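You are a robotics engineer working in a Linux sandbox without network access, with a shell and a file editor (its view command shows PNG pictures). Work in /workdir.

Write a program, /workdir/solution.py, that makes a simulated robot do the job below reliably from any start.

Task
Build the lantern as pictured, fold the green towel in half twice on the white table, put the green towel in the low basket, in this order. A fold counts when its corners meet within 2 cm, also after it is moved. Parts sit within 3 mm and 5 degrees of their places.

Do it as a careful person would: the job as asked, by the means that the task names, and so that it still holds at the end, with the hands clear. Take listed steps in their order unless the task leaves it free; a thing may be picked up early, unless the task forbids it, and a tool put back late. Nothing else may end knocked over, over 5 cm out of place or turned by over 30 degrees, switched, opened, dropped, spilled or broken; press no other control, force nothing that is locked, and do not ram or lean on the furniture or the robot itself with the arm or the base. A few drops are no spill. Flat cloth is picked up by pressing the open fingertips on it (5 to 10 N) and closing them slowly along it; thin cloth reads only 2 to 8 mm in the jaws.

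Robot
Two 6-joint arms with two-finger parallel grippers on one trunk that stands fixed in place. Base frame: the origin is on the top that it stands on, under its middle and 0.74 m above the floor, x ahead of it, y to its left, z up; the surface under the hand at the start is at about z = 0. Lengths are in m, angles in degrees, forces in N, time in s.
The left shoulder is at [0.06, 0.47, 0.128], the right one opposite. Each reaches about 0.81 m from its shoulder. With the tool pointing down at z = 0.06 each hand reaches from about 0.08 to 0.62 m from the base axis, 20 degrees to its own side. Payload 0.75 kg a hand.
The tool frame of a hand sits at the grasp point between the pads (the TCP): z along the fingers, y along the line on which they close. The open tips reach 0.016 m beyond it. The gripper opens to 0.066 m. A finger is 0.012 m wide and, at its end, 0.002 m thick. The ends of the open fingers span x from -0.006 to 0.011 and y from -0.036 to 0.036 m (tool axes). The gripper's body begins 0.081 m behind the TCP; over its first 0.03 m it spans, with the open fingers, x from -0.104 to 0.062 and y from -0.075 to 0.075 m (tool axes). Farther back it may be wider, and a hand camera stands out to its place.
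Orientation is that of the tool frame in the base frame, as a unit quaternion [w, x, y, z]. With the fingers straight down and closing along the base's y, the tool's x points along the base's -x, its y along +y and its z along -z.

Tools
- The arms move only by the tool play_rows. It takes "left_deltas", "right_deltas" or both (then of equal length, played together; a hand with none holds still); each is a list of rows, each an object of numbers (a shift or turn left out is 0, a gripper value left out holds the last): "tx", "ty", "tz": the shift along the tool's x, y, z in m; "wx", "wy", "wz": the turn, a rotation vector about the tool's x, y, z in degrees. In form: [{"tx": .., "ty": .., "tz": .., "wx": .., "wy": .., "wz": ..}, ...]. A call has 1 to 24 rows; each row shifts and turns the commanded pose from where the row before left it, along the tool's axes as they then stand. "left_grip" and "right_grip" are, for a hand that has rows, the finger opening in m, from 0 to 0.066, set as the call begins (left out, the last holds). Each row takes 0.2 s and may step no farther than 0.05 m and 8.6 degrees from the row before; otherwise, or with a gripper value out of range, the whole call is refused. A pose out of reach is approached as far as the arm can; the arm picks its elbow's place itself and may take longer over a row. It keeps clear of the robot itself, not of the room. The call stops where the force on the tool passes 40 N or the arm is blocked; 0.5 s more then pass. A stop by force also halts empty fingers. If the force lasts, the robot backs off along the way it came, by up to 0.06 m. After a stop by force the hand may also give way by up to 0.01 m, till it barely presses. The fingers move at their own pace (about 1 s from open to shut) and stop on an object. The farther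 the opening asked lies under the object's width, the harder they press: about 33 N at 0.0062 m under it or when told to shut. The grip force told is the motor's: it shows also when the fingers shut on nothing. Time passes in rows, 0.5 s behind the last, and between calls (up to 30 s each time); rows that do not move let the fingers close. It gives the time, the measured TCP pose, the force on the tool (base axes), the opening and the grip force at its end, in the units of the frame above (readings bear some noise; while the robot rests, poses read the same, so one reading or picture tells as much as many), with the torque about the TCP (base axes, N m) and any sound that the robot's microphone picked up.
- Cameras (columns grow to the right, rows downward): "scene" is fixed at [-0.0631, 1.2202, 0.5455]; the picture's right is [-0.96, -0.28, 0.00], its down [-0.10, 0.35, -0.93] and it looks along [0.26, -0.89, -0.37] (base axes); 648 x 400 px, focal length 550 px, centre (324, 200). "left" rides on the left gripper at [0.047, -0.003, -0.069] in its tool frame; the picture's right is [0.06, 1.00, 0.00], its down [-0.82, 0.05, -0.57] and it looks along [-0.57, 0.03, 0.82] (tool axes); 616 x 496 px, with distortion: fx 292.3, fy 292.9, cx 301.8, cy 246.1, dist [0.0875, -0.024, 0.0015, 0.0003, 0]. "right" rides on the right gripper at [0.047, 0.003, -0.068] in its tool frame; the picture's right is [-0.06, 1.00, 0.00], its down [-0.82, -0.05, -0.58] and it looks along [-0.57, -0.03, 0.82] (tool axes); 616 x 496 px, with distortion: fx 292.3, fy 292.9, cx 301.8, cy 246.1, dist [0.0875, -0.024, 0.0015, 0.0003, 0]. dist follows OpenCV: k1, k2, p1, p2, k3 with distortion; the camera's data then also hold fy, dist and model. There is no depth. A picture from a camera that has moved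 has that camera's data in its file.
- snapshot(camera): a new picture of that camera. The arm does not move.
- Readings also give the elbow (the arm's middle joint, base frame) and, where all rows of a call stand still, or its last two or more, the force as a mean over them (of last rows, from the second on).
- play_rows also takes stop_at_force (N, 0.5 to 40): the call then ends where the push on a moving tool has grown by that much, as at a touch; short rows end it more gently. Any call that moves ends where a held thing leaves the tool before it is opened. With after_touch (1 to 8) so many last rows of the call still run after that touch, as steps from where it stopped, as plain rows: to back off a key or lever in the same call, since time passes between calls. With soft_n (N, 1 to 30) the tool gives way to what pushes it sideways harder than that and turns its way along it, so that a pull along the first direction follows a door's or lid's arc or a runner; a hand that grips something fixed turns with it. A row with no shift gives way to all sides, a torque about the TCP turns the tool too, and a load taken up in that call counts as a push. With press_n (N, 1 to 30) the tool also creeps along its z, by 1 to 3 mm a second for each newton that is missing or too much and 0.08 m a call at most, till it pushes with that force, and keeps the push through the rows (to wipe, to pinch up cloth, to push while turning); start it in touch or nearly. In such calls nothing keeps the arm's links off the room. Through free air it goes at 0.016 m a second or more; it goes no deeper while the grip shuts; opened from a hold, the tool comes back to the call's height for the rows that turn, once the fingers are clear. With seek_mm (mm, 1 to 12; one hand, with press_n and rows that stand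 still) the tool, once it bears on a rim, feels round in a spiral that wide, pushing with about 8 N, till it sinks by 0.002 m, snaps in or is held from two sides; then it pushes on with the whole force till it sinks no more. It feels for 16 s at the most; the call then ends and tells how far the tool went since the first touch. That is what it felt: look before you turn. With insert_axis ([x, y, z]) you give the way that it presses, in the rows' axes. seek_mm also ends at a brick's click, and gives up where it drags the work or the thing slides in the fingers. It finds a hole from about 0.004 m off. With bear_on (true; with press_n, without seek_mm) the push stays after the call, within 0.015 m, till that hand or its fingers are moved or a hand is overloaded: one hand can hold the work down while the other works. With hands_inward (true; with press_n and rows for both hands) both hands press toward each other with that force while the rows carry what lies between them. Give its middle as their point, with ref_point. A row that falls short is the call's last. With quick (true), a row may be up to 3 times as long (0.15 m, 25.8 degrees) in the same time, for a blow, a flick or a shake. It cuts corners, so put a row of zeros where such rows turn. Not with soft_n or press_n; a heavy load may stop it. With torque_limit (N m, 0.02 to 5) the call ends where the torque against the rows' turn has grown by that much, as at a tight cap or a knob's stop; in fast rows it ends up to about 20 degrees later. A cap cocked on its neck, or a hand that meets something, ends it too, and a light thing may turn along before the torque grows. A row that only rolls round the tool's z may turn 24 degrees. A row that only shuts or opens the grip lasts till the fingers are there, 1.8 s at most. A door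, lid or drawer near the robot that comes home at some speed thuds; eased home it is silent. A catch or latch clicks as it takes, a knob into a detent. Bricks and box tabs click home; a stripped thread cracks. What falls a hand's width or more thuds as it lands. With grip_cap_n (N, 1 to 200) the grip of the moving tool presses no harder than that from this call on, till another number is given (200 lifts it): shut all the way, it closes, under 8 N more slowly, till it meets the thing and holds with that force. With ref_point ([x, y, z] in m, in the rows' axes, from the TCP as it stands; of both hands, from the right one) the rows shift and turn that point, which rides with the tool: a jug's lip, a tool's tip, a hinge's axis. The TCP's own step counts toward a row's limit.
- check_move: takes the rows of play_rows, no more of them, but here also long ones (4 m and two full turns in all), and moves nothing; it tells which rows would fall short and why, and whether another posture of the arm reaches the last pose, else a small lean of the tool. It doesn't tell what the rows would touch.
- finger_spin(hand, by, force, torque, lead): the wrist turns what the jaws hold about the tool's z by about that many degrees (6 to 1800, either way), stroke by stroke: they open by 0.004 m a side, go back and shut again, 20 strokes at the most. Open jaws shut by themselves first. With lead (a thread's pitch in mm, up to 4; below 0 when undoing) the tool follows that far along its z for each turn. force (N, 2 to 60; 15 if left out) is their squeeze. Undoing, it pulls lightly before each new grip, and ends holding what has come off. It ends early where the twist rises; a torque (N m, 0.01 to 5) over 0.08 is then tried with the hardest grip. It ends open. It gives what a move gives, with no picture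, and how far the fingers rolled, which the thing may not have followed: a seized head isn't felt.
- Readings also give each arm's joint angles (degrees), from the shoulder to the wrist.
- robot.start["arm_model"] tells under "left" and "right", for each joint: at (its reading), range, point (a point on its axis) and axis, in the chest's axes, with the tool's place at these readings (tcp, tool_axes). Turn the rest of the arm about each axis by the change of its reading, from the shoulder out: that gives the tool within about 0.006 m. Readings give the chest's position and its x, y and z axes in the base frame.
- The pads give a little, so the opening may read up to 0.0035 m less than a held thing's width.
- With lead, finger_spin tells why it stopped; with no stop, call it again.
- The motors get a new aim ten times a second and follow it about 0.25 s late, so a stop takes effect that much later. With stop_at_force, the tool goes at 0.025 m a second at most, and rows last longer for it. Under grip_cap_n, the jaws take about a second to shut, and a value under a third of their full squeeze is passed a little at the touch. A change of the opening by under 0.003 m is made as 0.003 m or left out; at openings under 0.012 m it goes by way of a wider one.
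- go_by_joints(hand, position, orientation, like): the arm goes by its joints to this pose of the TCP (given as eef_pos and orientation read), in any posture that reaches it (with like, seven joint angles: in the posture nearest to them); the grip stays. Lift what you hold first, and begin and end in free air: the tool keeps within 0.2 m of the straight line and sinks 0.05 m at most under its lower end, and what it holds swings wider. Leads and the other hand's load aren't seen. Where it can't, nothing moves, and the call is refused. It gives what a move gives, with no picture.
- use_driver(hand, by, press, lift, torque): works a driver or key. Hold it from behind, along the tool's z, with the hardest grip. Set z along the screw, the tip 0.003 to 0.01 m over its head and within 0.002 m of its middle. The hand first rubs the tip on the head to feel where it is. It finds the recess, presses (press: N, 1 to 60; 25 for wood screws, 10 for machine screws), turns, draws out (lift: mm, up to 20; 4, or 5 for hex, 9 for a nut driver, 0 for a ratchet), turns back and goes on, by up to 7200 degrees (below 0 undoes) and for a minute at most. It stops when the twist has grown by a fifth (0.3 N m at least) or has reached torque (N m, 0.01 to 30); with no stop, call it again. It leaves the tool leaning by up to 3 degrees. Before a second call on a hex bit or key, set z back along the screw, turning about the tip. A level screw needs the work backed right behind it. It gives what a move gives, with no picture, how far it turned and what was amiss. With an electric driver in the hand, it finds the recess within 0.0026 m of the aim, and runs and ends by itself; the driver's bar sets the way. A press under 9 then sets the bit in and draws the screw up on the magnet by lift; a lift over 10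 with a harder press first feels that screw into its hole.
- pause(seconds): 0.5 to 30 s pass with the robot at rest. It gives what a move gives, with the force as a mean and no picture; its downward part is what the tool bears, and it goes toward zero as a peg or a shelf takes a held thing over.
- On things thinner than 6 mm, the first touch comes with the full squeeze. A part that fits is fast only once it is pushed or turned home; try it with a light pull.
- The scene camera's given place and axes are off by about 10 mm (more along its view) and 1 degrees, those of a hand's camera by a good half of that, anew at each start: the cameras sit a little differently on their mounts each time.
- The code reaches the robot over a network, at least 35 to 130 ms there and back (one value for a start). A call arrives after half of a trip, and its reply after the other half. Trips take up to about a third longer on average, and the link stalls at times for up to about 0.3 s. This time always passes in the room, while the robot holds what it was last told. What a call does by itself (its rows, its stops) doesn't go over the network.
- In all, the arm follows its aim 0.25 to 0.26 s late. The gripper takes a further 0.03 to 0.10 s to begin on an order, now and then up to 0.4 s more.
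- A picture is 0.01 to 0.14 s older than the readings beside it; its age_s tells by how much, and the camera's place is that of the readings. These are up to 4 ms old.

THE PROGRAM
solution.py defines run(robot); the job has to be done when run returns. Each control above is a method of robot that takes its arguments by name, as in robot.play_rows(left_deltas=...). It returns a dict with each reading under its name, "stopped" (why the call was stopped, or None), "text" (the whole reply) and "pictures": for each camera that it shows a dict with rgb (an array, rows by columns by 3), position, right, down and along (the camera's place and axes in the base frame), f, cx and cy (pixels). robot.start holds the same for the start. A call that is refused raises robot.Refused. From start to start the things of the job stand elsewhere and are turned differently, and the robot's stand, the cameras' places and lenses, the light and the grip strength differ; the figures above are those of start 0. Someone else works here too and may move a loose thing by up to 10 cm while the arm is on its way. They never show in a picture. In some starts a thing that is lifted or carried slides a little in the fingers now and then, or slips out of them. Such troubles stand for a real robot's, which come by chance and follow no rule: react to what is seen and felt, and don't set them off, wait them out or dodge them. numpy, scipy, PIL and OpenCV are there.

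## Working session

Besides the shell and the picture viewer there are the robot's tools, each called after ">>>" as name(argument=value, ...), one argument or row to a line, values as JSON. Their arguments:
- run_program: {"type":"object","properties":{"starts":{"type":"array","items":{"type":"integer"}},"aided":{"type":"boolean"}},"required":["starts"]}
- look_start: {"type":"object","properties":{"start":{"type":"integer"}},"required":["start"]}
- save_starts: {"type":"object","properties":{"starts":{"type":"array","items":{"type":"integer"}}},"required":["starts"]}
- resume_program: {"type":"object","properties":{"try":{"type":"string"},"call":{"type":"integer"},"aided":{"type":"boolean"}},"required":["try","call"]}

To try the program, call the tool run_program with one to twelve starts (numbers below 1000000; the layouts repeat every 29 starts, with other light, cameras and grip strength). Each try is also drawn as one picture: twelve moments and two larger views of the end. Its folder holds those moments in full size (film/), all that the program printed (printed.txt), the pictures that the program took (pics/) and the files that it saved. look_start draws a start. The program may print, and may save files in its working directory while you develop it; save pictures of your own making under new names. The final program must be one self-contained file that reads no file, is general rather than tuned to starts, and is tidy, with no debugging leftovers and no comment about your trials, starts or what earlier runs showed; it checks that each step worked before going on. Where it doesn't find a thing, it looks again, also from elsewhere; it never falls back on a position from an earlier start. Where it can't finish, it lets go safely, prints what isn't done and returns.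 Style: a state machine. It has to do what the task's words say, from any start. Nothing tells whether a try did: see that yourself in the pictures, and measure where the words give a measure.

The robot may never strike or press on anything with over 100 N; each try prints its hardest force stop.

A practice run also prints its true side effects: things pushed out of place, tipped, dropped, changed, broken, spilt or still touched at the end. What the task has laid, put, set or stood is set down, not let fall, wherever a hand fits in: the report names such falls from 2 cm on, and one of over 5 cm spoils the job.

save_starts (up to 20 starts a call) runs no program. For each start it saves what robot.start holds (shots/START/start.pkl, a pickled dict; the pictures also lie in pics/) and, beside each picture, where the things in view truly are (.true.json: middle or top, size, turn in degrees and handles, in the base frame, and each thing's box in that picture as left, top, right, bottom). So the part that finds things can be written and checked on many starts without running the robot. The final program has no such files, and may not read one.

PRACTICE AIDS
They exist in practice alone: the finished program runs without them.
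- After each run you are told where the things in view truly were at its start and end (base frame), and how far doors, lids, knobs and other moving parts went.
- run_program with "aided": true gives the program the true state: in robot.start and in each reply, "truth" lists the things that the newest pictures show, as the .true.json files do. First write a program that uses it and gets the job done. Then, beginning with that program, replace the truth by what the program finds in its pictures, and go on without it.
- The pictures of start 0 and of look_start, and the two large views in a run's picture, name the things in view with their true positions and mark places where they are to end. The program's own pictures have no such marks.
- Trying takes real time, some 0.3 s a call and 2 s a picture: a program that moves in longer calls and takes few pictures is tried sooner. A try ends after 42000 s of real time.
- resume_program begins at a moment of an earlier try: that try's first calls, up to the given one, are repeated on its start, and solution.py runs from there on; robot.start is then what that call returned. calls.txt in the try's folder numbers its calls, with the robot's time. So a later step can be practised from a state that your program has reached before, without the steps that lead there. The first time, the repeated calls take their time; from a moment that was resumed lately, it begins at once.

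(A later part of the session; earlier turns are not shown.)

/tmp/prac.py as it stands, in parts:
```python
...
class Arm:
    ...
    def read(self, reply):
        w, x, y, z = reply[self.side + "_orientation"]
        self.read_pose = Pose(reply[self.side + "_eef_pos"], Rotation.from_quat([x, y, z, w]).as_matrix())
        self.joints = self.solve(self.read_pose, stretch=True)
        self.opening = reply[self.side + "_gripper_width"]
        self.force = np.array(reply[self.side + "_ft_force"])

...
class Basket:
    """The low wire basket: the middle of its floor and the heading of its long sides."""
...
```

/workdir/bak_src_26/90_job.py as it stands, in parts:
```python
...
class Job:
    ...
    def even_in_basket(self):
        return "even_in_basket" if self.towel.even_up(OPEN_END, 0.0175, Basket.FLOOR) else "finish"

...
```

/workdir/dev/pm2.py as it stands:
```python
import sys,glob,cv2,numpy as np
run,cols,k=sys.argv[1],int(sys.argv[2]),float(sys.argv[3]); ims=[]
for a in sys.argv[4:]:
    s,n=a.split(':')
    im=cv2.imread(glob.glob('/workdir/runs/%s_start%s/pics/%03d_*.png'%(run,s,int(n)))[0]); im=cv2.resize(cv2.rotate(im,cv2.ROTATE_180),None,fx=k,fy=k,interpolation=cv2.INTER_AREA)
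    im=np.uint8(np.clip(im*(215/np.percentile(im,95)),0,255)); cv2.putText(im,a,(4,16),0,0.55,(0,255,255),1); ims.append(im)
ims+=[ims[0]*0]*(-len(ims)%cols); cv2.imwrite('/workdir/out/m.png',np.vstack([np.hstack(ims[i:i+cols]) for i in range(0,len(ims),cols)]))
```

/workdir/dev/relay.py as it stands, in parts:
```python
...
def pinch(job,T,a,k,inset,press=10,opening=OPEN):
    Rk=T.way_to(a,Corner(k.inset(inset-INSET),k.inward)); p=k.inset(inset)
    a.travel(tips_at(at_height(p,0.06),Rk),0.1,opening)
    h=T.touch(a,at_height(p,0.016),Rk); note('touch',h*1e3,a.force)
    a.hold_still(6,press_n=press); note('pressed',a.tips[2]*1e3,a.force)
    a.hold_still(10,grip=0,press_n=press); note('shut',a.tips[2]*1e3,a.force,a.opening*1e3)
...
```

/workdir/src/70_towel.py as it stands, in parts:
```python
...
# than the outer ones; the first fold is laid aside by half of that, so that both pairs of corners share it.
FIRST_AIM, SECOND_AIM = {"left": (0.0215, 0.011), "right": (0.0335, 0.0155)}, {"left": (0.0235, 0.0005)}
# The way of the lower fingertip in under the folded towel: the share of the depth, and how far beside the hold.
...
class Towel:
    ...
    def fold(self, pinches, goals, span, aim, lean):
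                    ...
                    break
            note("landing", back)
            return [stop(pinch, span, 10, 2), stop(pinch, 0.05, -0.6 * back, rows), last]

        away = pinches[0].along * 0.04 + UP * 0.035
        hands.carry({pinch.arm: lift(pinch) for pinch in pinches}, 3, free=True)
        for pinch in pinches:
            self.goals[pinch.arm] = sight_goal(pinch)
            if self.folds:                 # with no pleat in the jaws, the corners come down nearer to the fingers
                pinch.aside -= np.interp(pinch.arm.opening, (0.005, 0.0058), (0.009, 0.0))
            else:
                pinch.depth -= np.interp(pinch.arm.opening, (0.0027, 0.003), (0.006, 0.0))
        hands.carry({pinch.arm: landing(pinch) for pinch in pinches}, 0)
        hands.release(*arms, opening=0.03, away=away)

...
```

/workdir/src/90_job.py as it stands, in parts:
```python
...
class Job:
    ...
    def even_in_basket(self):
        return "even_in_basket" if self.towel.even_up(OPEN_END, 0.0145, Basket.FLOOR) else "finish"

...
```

```bash
cd /workdir && python3 - <<'E'
p='src/70_towel.py'; s=open(p).read()
def rep(a,b):
    global s
    assert s.count(a)==1,a
    s=s.replace(a,b)
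rep('''            if self.folds:                 # with no pleat in the jaws, the corners come down nearer to the fingers
                pinch.aside -= np.interp(pinch.arm.opening, (0.005, 0.0058), (0.009, 0.0))
            else:
                pinch.depth -= np.interp(pinch.arm.opening, (0.0027, 0.003), (0.006, 0.0))
''','''            if self.folds:                 # the more pleats the jaws hold, the farther from the fingers the corners come down
                pinch.aside -= np.interp(pinch.arm.opening, (0.005, 0.0058), (0.009, 0.0))
                pinch.depth += np.interp(pinch.arm.opening, (0.0073, 0.0083), (0.0, 0.004))
''')
rep('{"left": (0.0215, 0.011), "right": (0.0335, 0.0155)}, {"left": (0.0235, 0.0005)}','{"left": (0.0215, 0.0095), "right": (0.033, 0.014)}, {"left": (0.022, 0.0005)}')
open(p,'w').write(s)
p='src/90_job.py'; s=open(p).read()
rep('0.0145, Basket.FLOOR','0.0175, Basket.FLOOR')
open(p,'w').write(s)
E
grep -n "    def \|^def \|^class " src/50_lantern.py | cut -c1-110; sed -n 1,22p src/50_lantern.py; ls runs/237_start452/pics | grep png | sed 's/\.png//; s/_left/L/; s/_right/R/' | tr '\n' ' ' | cut -c1-500
```

```text
24:def hand_hull(opening):
34:def clearance(points, posts):
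41:def is_lying(part):
45:class Lantern:
48:    def __init__(self, rig):
61:    def stack(self, foot=None):
65:    def standing(self, but=None):
69:    def look_around(self, stations, turn=0):
77:    def sightings_in(self, views, slack):
84:    def survey(self, turn):
101:    def calibrate_other_arm(self, arm):
127:    def gripping(self, shape, part, yaw, lean):
133:    def opening_for(self, shape):
136:    def rated_ways(self, shape, part, yaws, leans, headroom=0.06):
159:    def best_way(self, shape, part, leans, headroom=0.06, pitch=10):
168:    def way_to_lying(self, shape, part):
181:    def find_foot(self, view, slack, in_hand=None):
183:        def others(foot):
197:    def find_loose(self, view, shape):
208:    def look_for(self, shape):
229:    def carry(self, shape, goal):
249:    def site(self):
262:    def pick(self, shape):
316:    def is_holding(self):
320:    def measure_held(self, shape, view, slack=0.004, lean=1.5):
327:    def measure_seat(self, shape, view, slack):
342:    def upright(self, yaw):
347:    def holding_at(self, place, R):
350:    def let_go(self, shape):
366:    def put_back(self, shape):
375:    def set_down(self, shape, place):
384:    def lookouts(self, shape, view):
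396:    def carry_to_lantern(self, shape):
420:    def fit(self, shape):
428:        def height():
459:    def band_shows(self, view):
468:    def is_seated(self, shape):
500:    def accept(self, shape):


# ---------------------------------------------------------------- building the lantern

SEAT = {FOOT: 0.0, CUP: 0.024, TEALIGHT: 0.0287, GLASS: 0.024, BAND: 0.024, CROWN: 0.088}    # above the table
MOUTH = {FOOT: 0.0, CUP: 0.030, TEALIGHT: 0.038, GLASS: 0.030, BAND: 0.094, CROWN: 0.094}   # where it enters
# Where the fingertips take each part: how far ahead of them its axis is, their height on it and its width there.
# The band is wider than the jaws open, so it is taken by a chord.
GRIP = {FOOT: (0.0, 0.025, 0.055), CUP: (0.0, 0.008, 0.045), TEALIGHT: (0.0, 0.010, 0.038),
        GLASS: (0.0, 0.050, 0.062), BAND: (0.019, 0.003, 0.065), CROWN: (0.0, 0.008, 0.064)}
BAND_SQUEEZE = 0.0626                                      # a harder grip would shoot it out of the jaws
GRIP_FORCE = {TEALIGHT: 20}                                # its foil cup takes no hard grip
CLEAR_HEIGHT = 0.135

# Looks over the left arm's side of the table: bearing, reach, height, yaw from the bearing, lean.
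SURVEY = [(-35, 0.33, 0.23, 0, 15), (-65, 0.33, 0.23, 0, 10), (-75, 0.17, 0.22, -15, -3), (-35, 0.16, 0.22, 0, -3),
          (5, 0.17, 0.22, 10, -3), (0, 0.33, 0.23, 0, 15), (-5, 0.36, 0.21, -75, 10), (-25, 0.44, 0.20, -110, 5),
          (-55, 0.42, 0.20, 80, 10), (-65, 0.30, 0.19, 60, 20)]
SURVEY_AGAIN = [(-45, 0.42, 0.2, 20, 10), (-20, 0.42, 0.2, 0, 10), (5, 0.42, 0.2, 10, 10), (25, 0.28, 0.22, 0, 5),
                (-15, 0.25, 0.2, 30, 0), (-55, 0.24, 0.2, -30, 0), (-70, 0.38, 0.2, -50, 5), (-80, 0.26, 0.2, -45, 5),
                (-40, 0.30, 0.2, 150, 0), (-60, 0.44, 0.2, 0, 5)]

000L 000R 000_scene 003L 006L 008L 010L 013L 015L 018L 020L 024L 026L 030R 033R 035R 038R 042R 044R 047R 051L 054L 063L 066L 072L 075L 077L 083L 086L 088L 095L 098L 100L 106L 108L 110L 117L 120L 122L 129L 131L 133L 140L 142L 145L 157L 160L 164L 166L 168L 178L 184L 186L 189L 191L 193L 195L 198L 200L 202L 204L 207L 209L 211L 213L 216L 218L 220L 222L 224L 227L 229L 234L 240L 242L 244L 246L 249L 251L 253L 255L 257L 259L 262L 264L 266L 268L 270L 272L 275L 277L 279L 281L 283L 289L 294L 296L 298L 300L 
```

```bash
cd /workdir && sed -n '45,68p;127,510p' src/50_lantern.py | grep -v "^\s*note(" ; python3 dev/pm2.py 237 4 0.7 452:166 452:168 452:178 452:184
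```

```text
class Lantern:
    """The left arm's work: it finds the parts and fits them together one by one."""

    def __init__(self, rig):
        self.rig, self.arm = rig, rig.left
        self.places = {}                   # where each loose part, and the foot, stands
        self.fitted = []                   # parts that sit on the foot
        self.views, self.ground = [], None
        self.held = None                   # pose of the part in the hand, tool frame
        self.taken_at = None               # the hand's pose when it took that part
        self.width, self.lean, self.tries = 0.0, 0.0, 0
        self.blocked = []                  # poses that the hand set out for and did not get down to
        self.tilt = np.eye(3)              # of the part in turn, if it lies askew or on its side
        self.stood_at = None               # where that part last stood upright on the table
        self.foot_lost = self.part_lost = False

    def stack(self, foot=None):
        foot = self.places[FOOT] if foot is None else foot
        return {shape: Pose(foot + UP * SEAT[shape]) for shape in [FOOT] + self.fitted}

    def standing(self, but=None):
        things = {**{shape: Pose(place) for shape, place in self.places.items()}, **self.stack()}
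        return {shape: pose for shape, pose in things.items() if shape is not but}

    def gripping(self, shape, part, yaw, lean):
        """The hand's pose when it holds a part that has this pose; yaw and lean count as if the part stood upright."""
        ahead, height, _ = GRIP[shape]
        height += 0.004 * np.sin(np.radians(abs(lean)))
        return part.shifted(-UP * 0.007 * is_lying(part)) * tips_at(UP * height - direction(yaw) * ahead, hand_axes(yaw, lean))

    def opening_for(self, shape):
        return min(OPEN, GRIP[shape][2] + 0.012)

    def rated_ways(self, shape, part, yaws, leans, headroom=0.06):
        """The yaws and leans at which the hand can take a part that has this pose, rated by their ease and the room round it."""
        posts = [(*pose.p[:2], other.radius, pose.p[2] + other.height) for other, pose in self.standing(but=shape).items()
                 if length((pose.p - part.p)[:2]) > 0.015]
        base = self.arm.shoulder[:2]
        posts = np.array(posts + [(*base, 0.11, 0.012), (*base, 0.06, 0.2), (0, 0, 0.05, 0.5)])
        hull, bearing = hand_hull(self.opening_for(shape)), self.arm.bearing(part.p)
        ways = []
        for lean in leans:
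            for yaw in yaws:
                pose = self.gripping(shape, part, yaw, lean)
                joints = [self.arm.joints_for(p, margin=5) for p in (pose, pose.shifted(UP * headroom))]
                if all(q is not None and 36 < q[2] < 155 for q in joints):      # bent any farther, the arm meets itself
                    points = pose.outward(hull)
                    aside = self.ground.chart.lookup(self.ground.room, points)
                    room = min(clearance(points, posts), 0.02) + min(aside.min(), 0.01)
                    if is_lying(part):     # the hand leans far, and what is low of it needs a wide berth
                        room += min((aside + 0.2 * points[:, 2]).min(), 0.05)
                    awkward = 0.7 * abs(lean + 10) if shape is BAND else (0.5 if lean < 0 else 0.2) * abs(lean)
                    awkward += sum(4 for tried in self.blocked if length(tried.p - pose.p) < 0.02 and length(tried.R - pose.R) < 0.5)
                    ways.append((room / MM - awkward - 0.04 * abs(wrapped(yaw - bearing)), yaw, lean))
        return ways

    def best_way(self, shape, part, leans, headroom=0.06, pitch=10):
        """The best of yaws that lie `pitch` apart; each new try turns them on, so that the fingers meet other spots."""
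        bearing, widest = self.arm.bearing(part.p), 160 if shape is BAND else 130
        turns = wrapped(np.arange(0, 360, pitch) + 0.4 * pitch * self.tries - bearing)
        ways = self.rated_ways(shape, part, bearing + turns[np.abs(turns) < widest], leans, headroom)
        if not ways:
            raise Trouble(f"the {shape.name} is out of reach")
        return max(ways)[1:]

    def way_to_lying(self, shape, part):
        """The end of a lying part that is to be its foot, and the yaw and lean that let the hand stand it up."""
        ways = []
        for end in (part, Pose(part.outward(UP * shape.height), tipped(-part.R[:, 2]))):
            for side, lean in np.ndindex(2, 4):
                yaw, lean = heading(end.R[:, 2]) + 180 * side, (40 + 5 * lean) * (1 - 2 * side)
                if self.rated_ways(shape, Pose(self.stood_at), self.arm.bearing(self.stood_at) + np.arange(-120, 121, 20), [lean]):
                    remote = length(end.p - self.stood_at) / 0.008         # a thing topples away from where it stood
                    ways += [(merit - remote, *way, end) for merit, *way in self.rated_ways(shape, end, [yaw], [lean])]
        if not ways:
            raise Trouble(f"the {shape.name} lies out of reach")
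        return max(ways, key=lambda way: way[0])[1:]

    def find_foot(self, view, slack, in_hand=None):
        """Sights the foot under the parts that sit on it; a large slack searches the table round about."""
        def others(foot):
            things = {**self.standing(), **self.stack(foot), **(in_hand or {})}
            return {shape: pose for shape, pose in things.items() if shape is not FOOT}

        place = self.places[FOOT]
        if slack > 0.02:
            place = search_table(view, FOOT, Pose(place), others(place), slack).p
        found = sight(view, FOOT, Pose(place), others(place), min(slack, 0.012), least=0.75)
        if found and found.extent > 0.2 and abs(found.pose.p[2]) < 0.006:
            self.places[FOOT], self.foot_lost = found.pose.p, False
            return True
        return False

    def find_loose(self, view, shape):
        """Searches the table round the part's last place, away from the other parts."""
        others = self.standing(but=shape)
        found = sight(view, shape, search_table(view, shape, Pose(self.places[shape]), {}, 0.12), others, 0.006, least=0.55)
        if not found or found.extent < 0.5 or abs(found.pose.p[2]) > shape.doubt or not colour_fits(found):
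            return False
        if any(length((found.at_level(0) - pose.p)[:2]) < 0.8 * (shape.radius + other.radius) for other, pose in others.items()):
            return False
        self.places[shape] = found.at_level(0)
        return True

    def look_for(self, shape):
        """Looks for a part that is not where it was: from near by, then from all over."""
        arm, was = self.arm, self.places[shape]
        stations = sorted(SURVEY + SURVEY_AGAIN, key=lambda s: length(
            (arm.shoulder + direction(s[0]) * s[1] + direction(s[0] + s[3]) * 0.08 - was)[:2]))
        self.tilt, self.part_lost = np.eye(3), False
        for station in stations:
            view, = self.look_around([station])
            found = [s for s in spot_parts(view, PARTS, max(0.012, shape.doubt)) if s.shape is shape]
            if found:
                self.places[shape] = found[0].at_level(0)
            if self.find_foot(view, 0.12) if shape is FOOT else found or self.find_loose(view, shape):
                return
            lying = shape is GLASS and spot_lying(view, shape)
            if lying:
                self.places[shape], self.tilt = lying.p, lying.R
                return
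        self.part_lost = True
        raise Trouble(f"the {shape.name} is not in sight")

    def carry(self, shape, goal):
        """Takes the held part to a pose: round the other things rather than over them, and no higher than it takes."""
        arm, things, hull = self.arm, self.standing(but=shape), hand_hull(self.arm.opening)
        start, end = (at_height((pose * self.held).p, 0) for pose in (arm.target, goal))
        ways = []
        for aside in (0.0, 0.04, -0.04, 0.08, -0.08, 0.12, -0.12):
            bend = np.cross(UP, unit(end - start)) * aside
            way = np.vstack([np.linspace(start, (start + end) / 2 + bend, 10), np.linspace((start + end) / 2 + bend, end, 10)])
            gaps = {other: np.linalg.norm(way[:, :2] - pose.p[:2], axis=1).min() for other, pose in things.items()}
            height = max([0.02] + [things[other].p[2] + other.height for other in things if gaps[other] < 0.17]) + 0.022 + GRIP[shape][1]
            free = min([0.01] + [gaps[other] - other.radius - shape.radius for other in self.places if other not in (shape, FOOT)])
            poses = [arm.target.toward(goal, share).shifted(bend * (1 - abs(2 * share - 1))) for share in (0.25, 0.5, 0.75)]
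            room = min(0.025, *(self.ground.chart.lookup(self.ground.room, pose.outward(hull)).min() for pose in poses))
            middle = arm.above(poses[1], height)
            if not aside or arm.reaches(middle):
                ways.append((free + room - 0.15 * abs(aside), height, [middle] if aside else []))
        _, height, stops = max(ways, key=lambda way: way[0])
        for pose in stops + [goal]:
            arm.travel(pose, height)

    def site(self):
        """Where to build: a spot with room round it, in easy reach and well away from the towel."""
        spots = self.ground.chart.points().reshape(-1, 3)
        reach = np.linalg.norm(spots[:, :2] - self.arm.shoulder[:2], axis=1)
        gaps = np.min([np.linalg.norm(spots - place, axis=1) - shape.radius
                       for shape, place in self.places.items() if shape is not FOOT], axis=0) - FOOT.radius
        room = self.ground.room.ravel()
        merit = (2 * np.minimum(gaps, 0.045) + np.minimum(spots[:, 1] - self.ground.towel_side, 0.29) + np.minimum(room, 0.12)
                 - 0.3 * np.maximum(np.abs(reach - 0.32) - 0.05, 0))
        staying = np.linalg.norm(spots - self.places[FOOT], axis=1) < 0.005
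        usable = (gaps > 0.015) & (room > 0.07) & (self.ground.bare_room.ravel() > 0.03) & (0.2 < reach) & (reach < 0.45)
        return spots[np.where(staying, merit + 0.015, np.where(usable, merit, -1)).argmax()]

    def pick(self, shape):
        arm, part = self.arm, Pose(self.places[shape], self.tilt)
        level, askew = part.p[2] if part.p[2] > 0.01 else 0.0, part.tilt() > 1
        self.tries += 1
        if is_lying(part):
            yaw, self.lean, part = self.way_to_lying(shape, part)
            over = UP * (shape.radius + 0.015)
        else:
            yaw, self.lean = self.best_way(shape, part, range(-20, 36, 5), pitch=22.5 if shape is BAND else 10)
            over = part.R[:, 2] * (shape.height - GRIP[shape][1] + 0.004)
        back = -direction(yaw) * (0.005 if shape is BAND else 0.0)       # the band is nudged into the jaws
        least = 0.42 if shape is BAND else 0.55                          # its inside mirrors the table
        lookout = self.gripping(shape, part.shifted(over), yaw, self.lean) * Pose([0.012, 0, -0.045])
        self.blocked.append(self.gripping(shape, part, yaw, self.lean))
        arm.travel(lookout, CLEAR_HEIGHT, self.opening_for(shape))
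        for slack in (0.012, 0.003):
            found = sight(arm.look(), shape, part, self.standing(but=shape), slack, lean=4 if askew else 0.3, least=least)
            if not found:
                self.look_for(shape)
                raise Trouble(f"the {shape.name} has been moved")
            ray = found.pose.p - found.view.camera.p
            place = found.pose.p + ray * (np.clip(found.pose.p[2], level - 0.002, level + 0.004) - found.pose.p[2]) / ray[2]
            part = Pose(place, tipped(found.pose.R[:, 2] * [1, 1, not is_lying(part)]) if askew else part.R)
            hover = self.gripping(shape, part.shifted(over + back), yaw, self.lean)
            for attempt in range(6):
                miss = (hover.outward(TIPS) - arm.tips) @ about_z(yaw)
                if length(miss) < 0.002 and abs(miss[1]) < max(0.0005, (self.opening_for(shape) - GRIP[shape][2]) / 5):
                    break
                arm.play(arm.ease_down(hover, 0.005))
                if slack > 0.01:
                    break
        self.places[shape], self.tilt = place, part.R
        self.stood_at = self.stood_at if level else place
        grip = self.gripping(shape, part, yaw, self.lean)
        arm.move(grip.shifted(back), grip.shifted(-1.4 * back), step=0.003, free=False)
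        for attempt in range(3):
            high = arm.tips[2] - grip.outward(TIPS)[2]
            if abs(high) < 0.001:
                break
            if high > 0.005:
                raise Trouble(f"the fingers do not get down beside the {shape.name}")
            arm.move(arm.target.shifted(-UP * high), step=0.001, free=False)
        self.blocked.pop()
        if shape is BAND:
            place = self.places[BAND] = at_height(arm.tips + direction(yaw) * GRIP[BAND][0], place[2])
        arm.hold_still(6, grip=BAND_SQUEEZE if shape is BAND else 0, grip_cap_n=GRIP_FORCE.get(shape, 200))
        self.held, self.taken_at, self.width = arm.pose.inverse() * Pose(place, part.R), arm.target, arm.opening
        if abs(arm.opening - GRIP[shape][2]) > (0.0008 if shape is BAND else 0.005):
            raise Trouble(f"the fingers have missed the {shape.name}")
        arm.move(arm.target.shifted(unit(over) * 0.04), step=0.01)
        self.measure_held(shape, arm.look(), 0.005, 4 if askew else 1.5)

    def is_holding(self):
        least = BAND_SQUEEZE + 0.0006 if self.width > BAND_SQUEEZE + 0.0015 else max(0.03, self.width - 0.003)
        return self.held is not None and least < self.arm.opening < self.width + 0.002

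    def measure_held(self, shape, view, slack=0.004, lean=1.5):
        found = sight(view, shape, view.tool * self.held, self.standing(but=shape), slack, lean, least=0.45)
        if not found or not self.is_holding():
            raise Trouble(f"the {shape.name} is not held as it should be")
        self.held = view.tool.inverse() * found.pose

    def measure_seat(self, shape, view, slack):
        """The lantern's axis at table level, from the outlines of the foot and the glass; None if neither shows."""
        in_hand = {shape: view.tool * self.held}
        seen = self.find_foot(view, slack, in_hand)
        found = [self.places[FOOT]] if seen else []
        foot, things = self.places[FOOT], {**self.standing(), **in_hand}
        glass = GLASS in self.fitted and sight(view, GLASS, things.pop(GLASS), things, least=0.6)
        if glass and glass.extent > 0.2:
            ray = glass.pose.outward(UP * GLASS.height) - view.camera.p
            rim = view.camera.p + ray * (foot[2] + SEAT[GLASS] + GLASS.height - view.camera.p[2]) / ray[2]
            if length((rim - foot)[:2]) < 0.004:
                found.append(at_height(rim, foot[2]))
        return np.mean(found, axis=0) if found else None

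    def upright(self, yaw):
        """The hand's axes that have the held part upright."""
        R = hand_axes(yaw, self.lean)
        return turned(np.degrees(np.cross(R @ self.held.R[:, 2], UP))) @ R

    def holding_at(self, place, R):
        return Pose(place - R @ self.held.p, R)

    def let_go(self, shape):
        arm = self.arm
        start = arm.target.shifted(UP * np.clip(arm.pose.p[2] - arm.target.p[2], 0.0, 0.01))
        if length(start.p - arm.target.p) > 0.001:
            arm.move(start.shifted(-UP * 0.0005), free=False)
        for attempt in range(3):
            arm.hold_still(3, grip=self.opening_for(shape))
            if arm.opening > self.opening_for(shape) - (0.0005 if shape is BAND else 0.003):
                break
            arm.hold_still(2, grip=arm.opening - 0.005)        # the gripper ignores an order that changes too little
        self.held = None
        away = -unit(at_height(start.R[:, 2] - start.R[:, 0], 0))
        if shape is BAND:
            start = start.shifted(away * 0.025 + UP * 0.002)
        arm.move(start, start.shifted(UP * 0.02), start.shifted(UP * 0.05 + away * 0.001 * max(self.lean, 0)), step=0.006)

    def put_back(self, shape):
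        """Frees the hand; a part that it still holds goes back where it was taken."""
        arm = self.arm
        arm.hold_still(1)
        if self.is_holding() and length(arm.target.p - self.taken_at.p) > 0.003:
            self.carry(shape, self.taken_at.shifted(UP * 0.02))
            arm.move(self.taken_at, step=0.004, free=False)
        self.let_go(shape)

    def set_down(self, shape, place):
        arm = self.arm
        R = self.upright(self.best_way(shape, Pose(place), [self.lean])[0])
        self.carry(shape, self.holding_at(place + UP * 0.02, R))
        self.measure_held(shape, arm.look())
        arm.move(self.holding_at(place - UP * 0.003, R), step=0.003, free=False)
        self.places[shape], self.tilt = at_height((arm.pose * self.held).p, 0), np.eye(3)
        self.let_go(shape)

    def lookouts(self, shape, view):
        """Poses near that of the view from which the foot should show beside the held part, the best first."""
        rated = []
        for shift in Chart((-0.12, -0.12), (0.13, 0.13), 0.06).points(0.05).reshape(-1, 3):
            pose = view.tool.shifted(shift)
            if self.arm.reaches(pose) and self.ground.chart.lookup(self.ground.room, pose.p[None]) > 0.08:
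                things = {**self.stack(self.places[FOOT] - shift), shape: view.tool * self.held}
                outline = Outline(view, FOOT, things.pop(FOOT), things)
                shown = view.shows(outline.pixels).sum() if len(outline.pixels) else 0
                rated.append((shown / outline.whole - 1.5 * length(shift), pose))
        return [pose for _, pose in sorted(rated, key=lambda entry: -entry[0])[:4]]

    def carry_to_lantern(self, shape):
        """Brings the held part over the lantern, also if that has been moved; gives the hand's yaw and the axis."""
        arm = self.arm
        top = max(SEAT[other] + other.height for other in self.stack())
        for attempt in range(3):
            foot = self.places[FOOT]
            yaw, _ = self.best_way(shape, Pose(foot + UP * SEAT[shape]), [self.lean], top + 0.03 - SEAT[shape])
            self.carry(shape, self.holding_at(foot + UP * (top + 0.02), self.upright(yaw)))
            view = arm.look()
            self.measure_held(shape, view)
            if self.find_foot(view, 0.012, {shape: view.tool * self.held}):
                return yaw, self.places[FOOT]
            for lookout in self.lookouts(shape, view):
                arm.go(lookout)
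                view = arm.look()
                if self.find_foot(view, 0.12, {shape: view.tool * self.held}):
                    break
            else:
                break
            if length(self.places[FOOT] - foot) < 0.01:
                return yaw, self.places[FOOT]
        self.foot_lost = True
        raise Trouble("the foot is not where it was")

    def fit(self, shape):
        """Pecks at the seat, in a widening search, till the part goes in; then lowers it home."""
        arm = self.arm
        yaw, axis = self.carry_to_lantern(shape)
        hover = max(MOUTH[shape] + 0.004, *(SEAT[other] + other.height for other in self.stack()))
        hover += 0.016 if shape is TEALIGHT else 0.0           # any lower, its outline mingles with the cup's
        nudge = np.zeros(3)

        def height():
            return (arm.pose * self.held).p[2] - axis[2]

        for attempt in range(12):
            R = self.upright(yaw)
            arm.play(arm.ease_down(self.holding_at(axis + nudge + UP * hover, R), 0.005))
            view = arm.look()
            self.measure_held(shape, view)
            nudge = 0.5 * nudge - 0.6 * at_height((arm.pose * self.held).p - axis, 0)
            measured = self.measure_seat(shape, view, 0.003)
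            axis = axis if measured is None else measured
            aim = axis + nudge + direction(137.5 * attempt) * 0.0008 * np.sqrt(max(0, attempt - 1))
            arm.play(arm.ease_down(self.holding_at(aim + UP * (MOUTH[shape] - 0.005), R), 0.010), free=False)
            if height() > MOUTH[shape] - 0.002:
                continue
            for depth in (0.004, 0.007):
                arm.move(self.holding_at(aim + UP * (SEAT[shape] - depth), R), step=0.003, free=False)
                if height() > SEAT[shape] - depth + 0.0015:
                    break
            else:
                self.foot_lost = True
                raise Trouble(f"the {shape.name} meets no seat")
            if not self.is_holding():
                raise Trouble(f"the {shape.name} has slipped")
            if height() < SEAT[shape] + 0.0015:
                self.let_go(shape)
                return
        raise Trouble(f"the {shape.name} does not go in")

    def band_shows(self, view):
        """Whether the lower end of the glass, seen from the side, is covered by something dark."""
        foot = self.places[FOOT]
        spokes = np.array([direction(heading(view.camera.p - foot) + angle) for angle in range(-50, 51, 5)])
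        band, glass = (np.median([sample(view.light, view.project(foot + spokes * radius + UP * (SEAT[BAND] + z)))[:, 0] for z in heights])
                       for radius, heights in ((BAND.radius, (0.012, 0.014)), (GLASS.radius, (0.024, 0.03))))
        return band < 0.5 * glass

    def is_seated(self, shape):
        """Looks whether the part sits in its place; one that lies askew on the lantern is noted as loose there."""
        arm = self.arm
        for turn in (None, 0, 50, -50):
            if turn is not None:
                yaw = arm.bearing(self.places[FOOT]) + turn
                back, height = (0.11, 0.09) if shape is BAND else (0.05, 0.15)
                pose = arm.viewpoint(self.places[FOOT] - direction(yaw) * back + UP * height, self.places[FOOT] + UP * SEAT[shape])
                if not arm.reaches(pose, pose.shifted(UP * 0.06)):
                    continue
                arm.travel(pose, CLEAR_HEIGHT)
            elif shape is BAND:
                continue
            view = arm.look()
            if not self.find_foot(view, 0.006, {shape: Pose(self.places[FOOT] + UP * SEAT[shape])}):
                continue
            if shape is BAND:
                return self.band_shows(view)
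            seat = self.places[FOOT] + UP * SEAT[shape]
            askew = (Pose(seat + UP * 0.005 + direction(angle) * 0.003, tipped(UP - direction(angle) * 0.25))
                     for angle in range(0, 360, 45))
            found = (sight(view, shape, Pose(seat), self.standing(but=shape), 0.004, lean=3, least=0.65)
                     or clearest(sight(view, shape, guess, self.standing(but=shape), 0.004, lean=5, least=0.75) for guess in askew))
            if found and found.extent > 0.3 and found.pose.p[2] > seat[2] - 0.003 and (shape is GLASS or colour_fits(found)):
                if length((found.pose.p - seat)[:2]) < 0.004 and found.pose.p[2] < seat[2] + 0.0025 and found.pose.tilt() < 4:
                    return True
                if turn is not None:
                    self.places[shape], self.tilt = found.pose.p, tipped(found.pose.R[:, 2])
                    return False
        return False

    def accept(self, shape):
        self.fitted.append(shape)
        self.tilt = np.eye(3)
        del self.places[shape]
```

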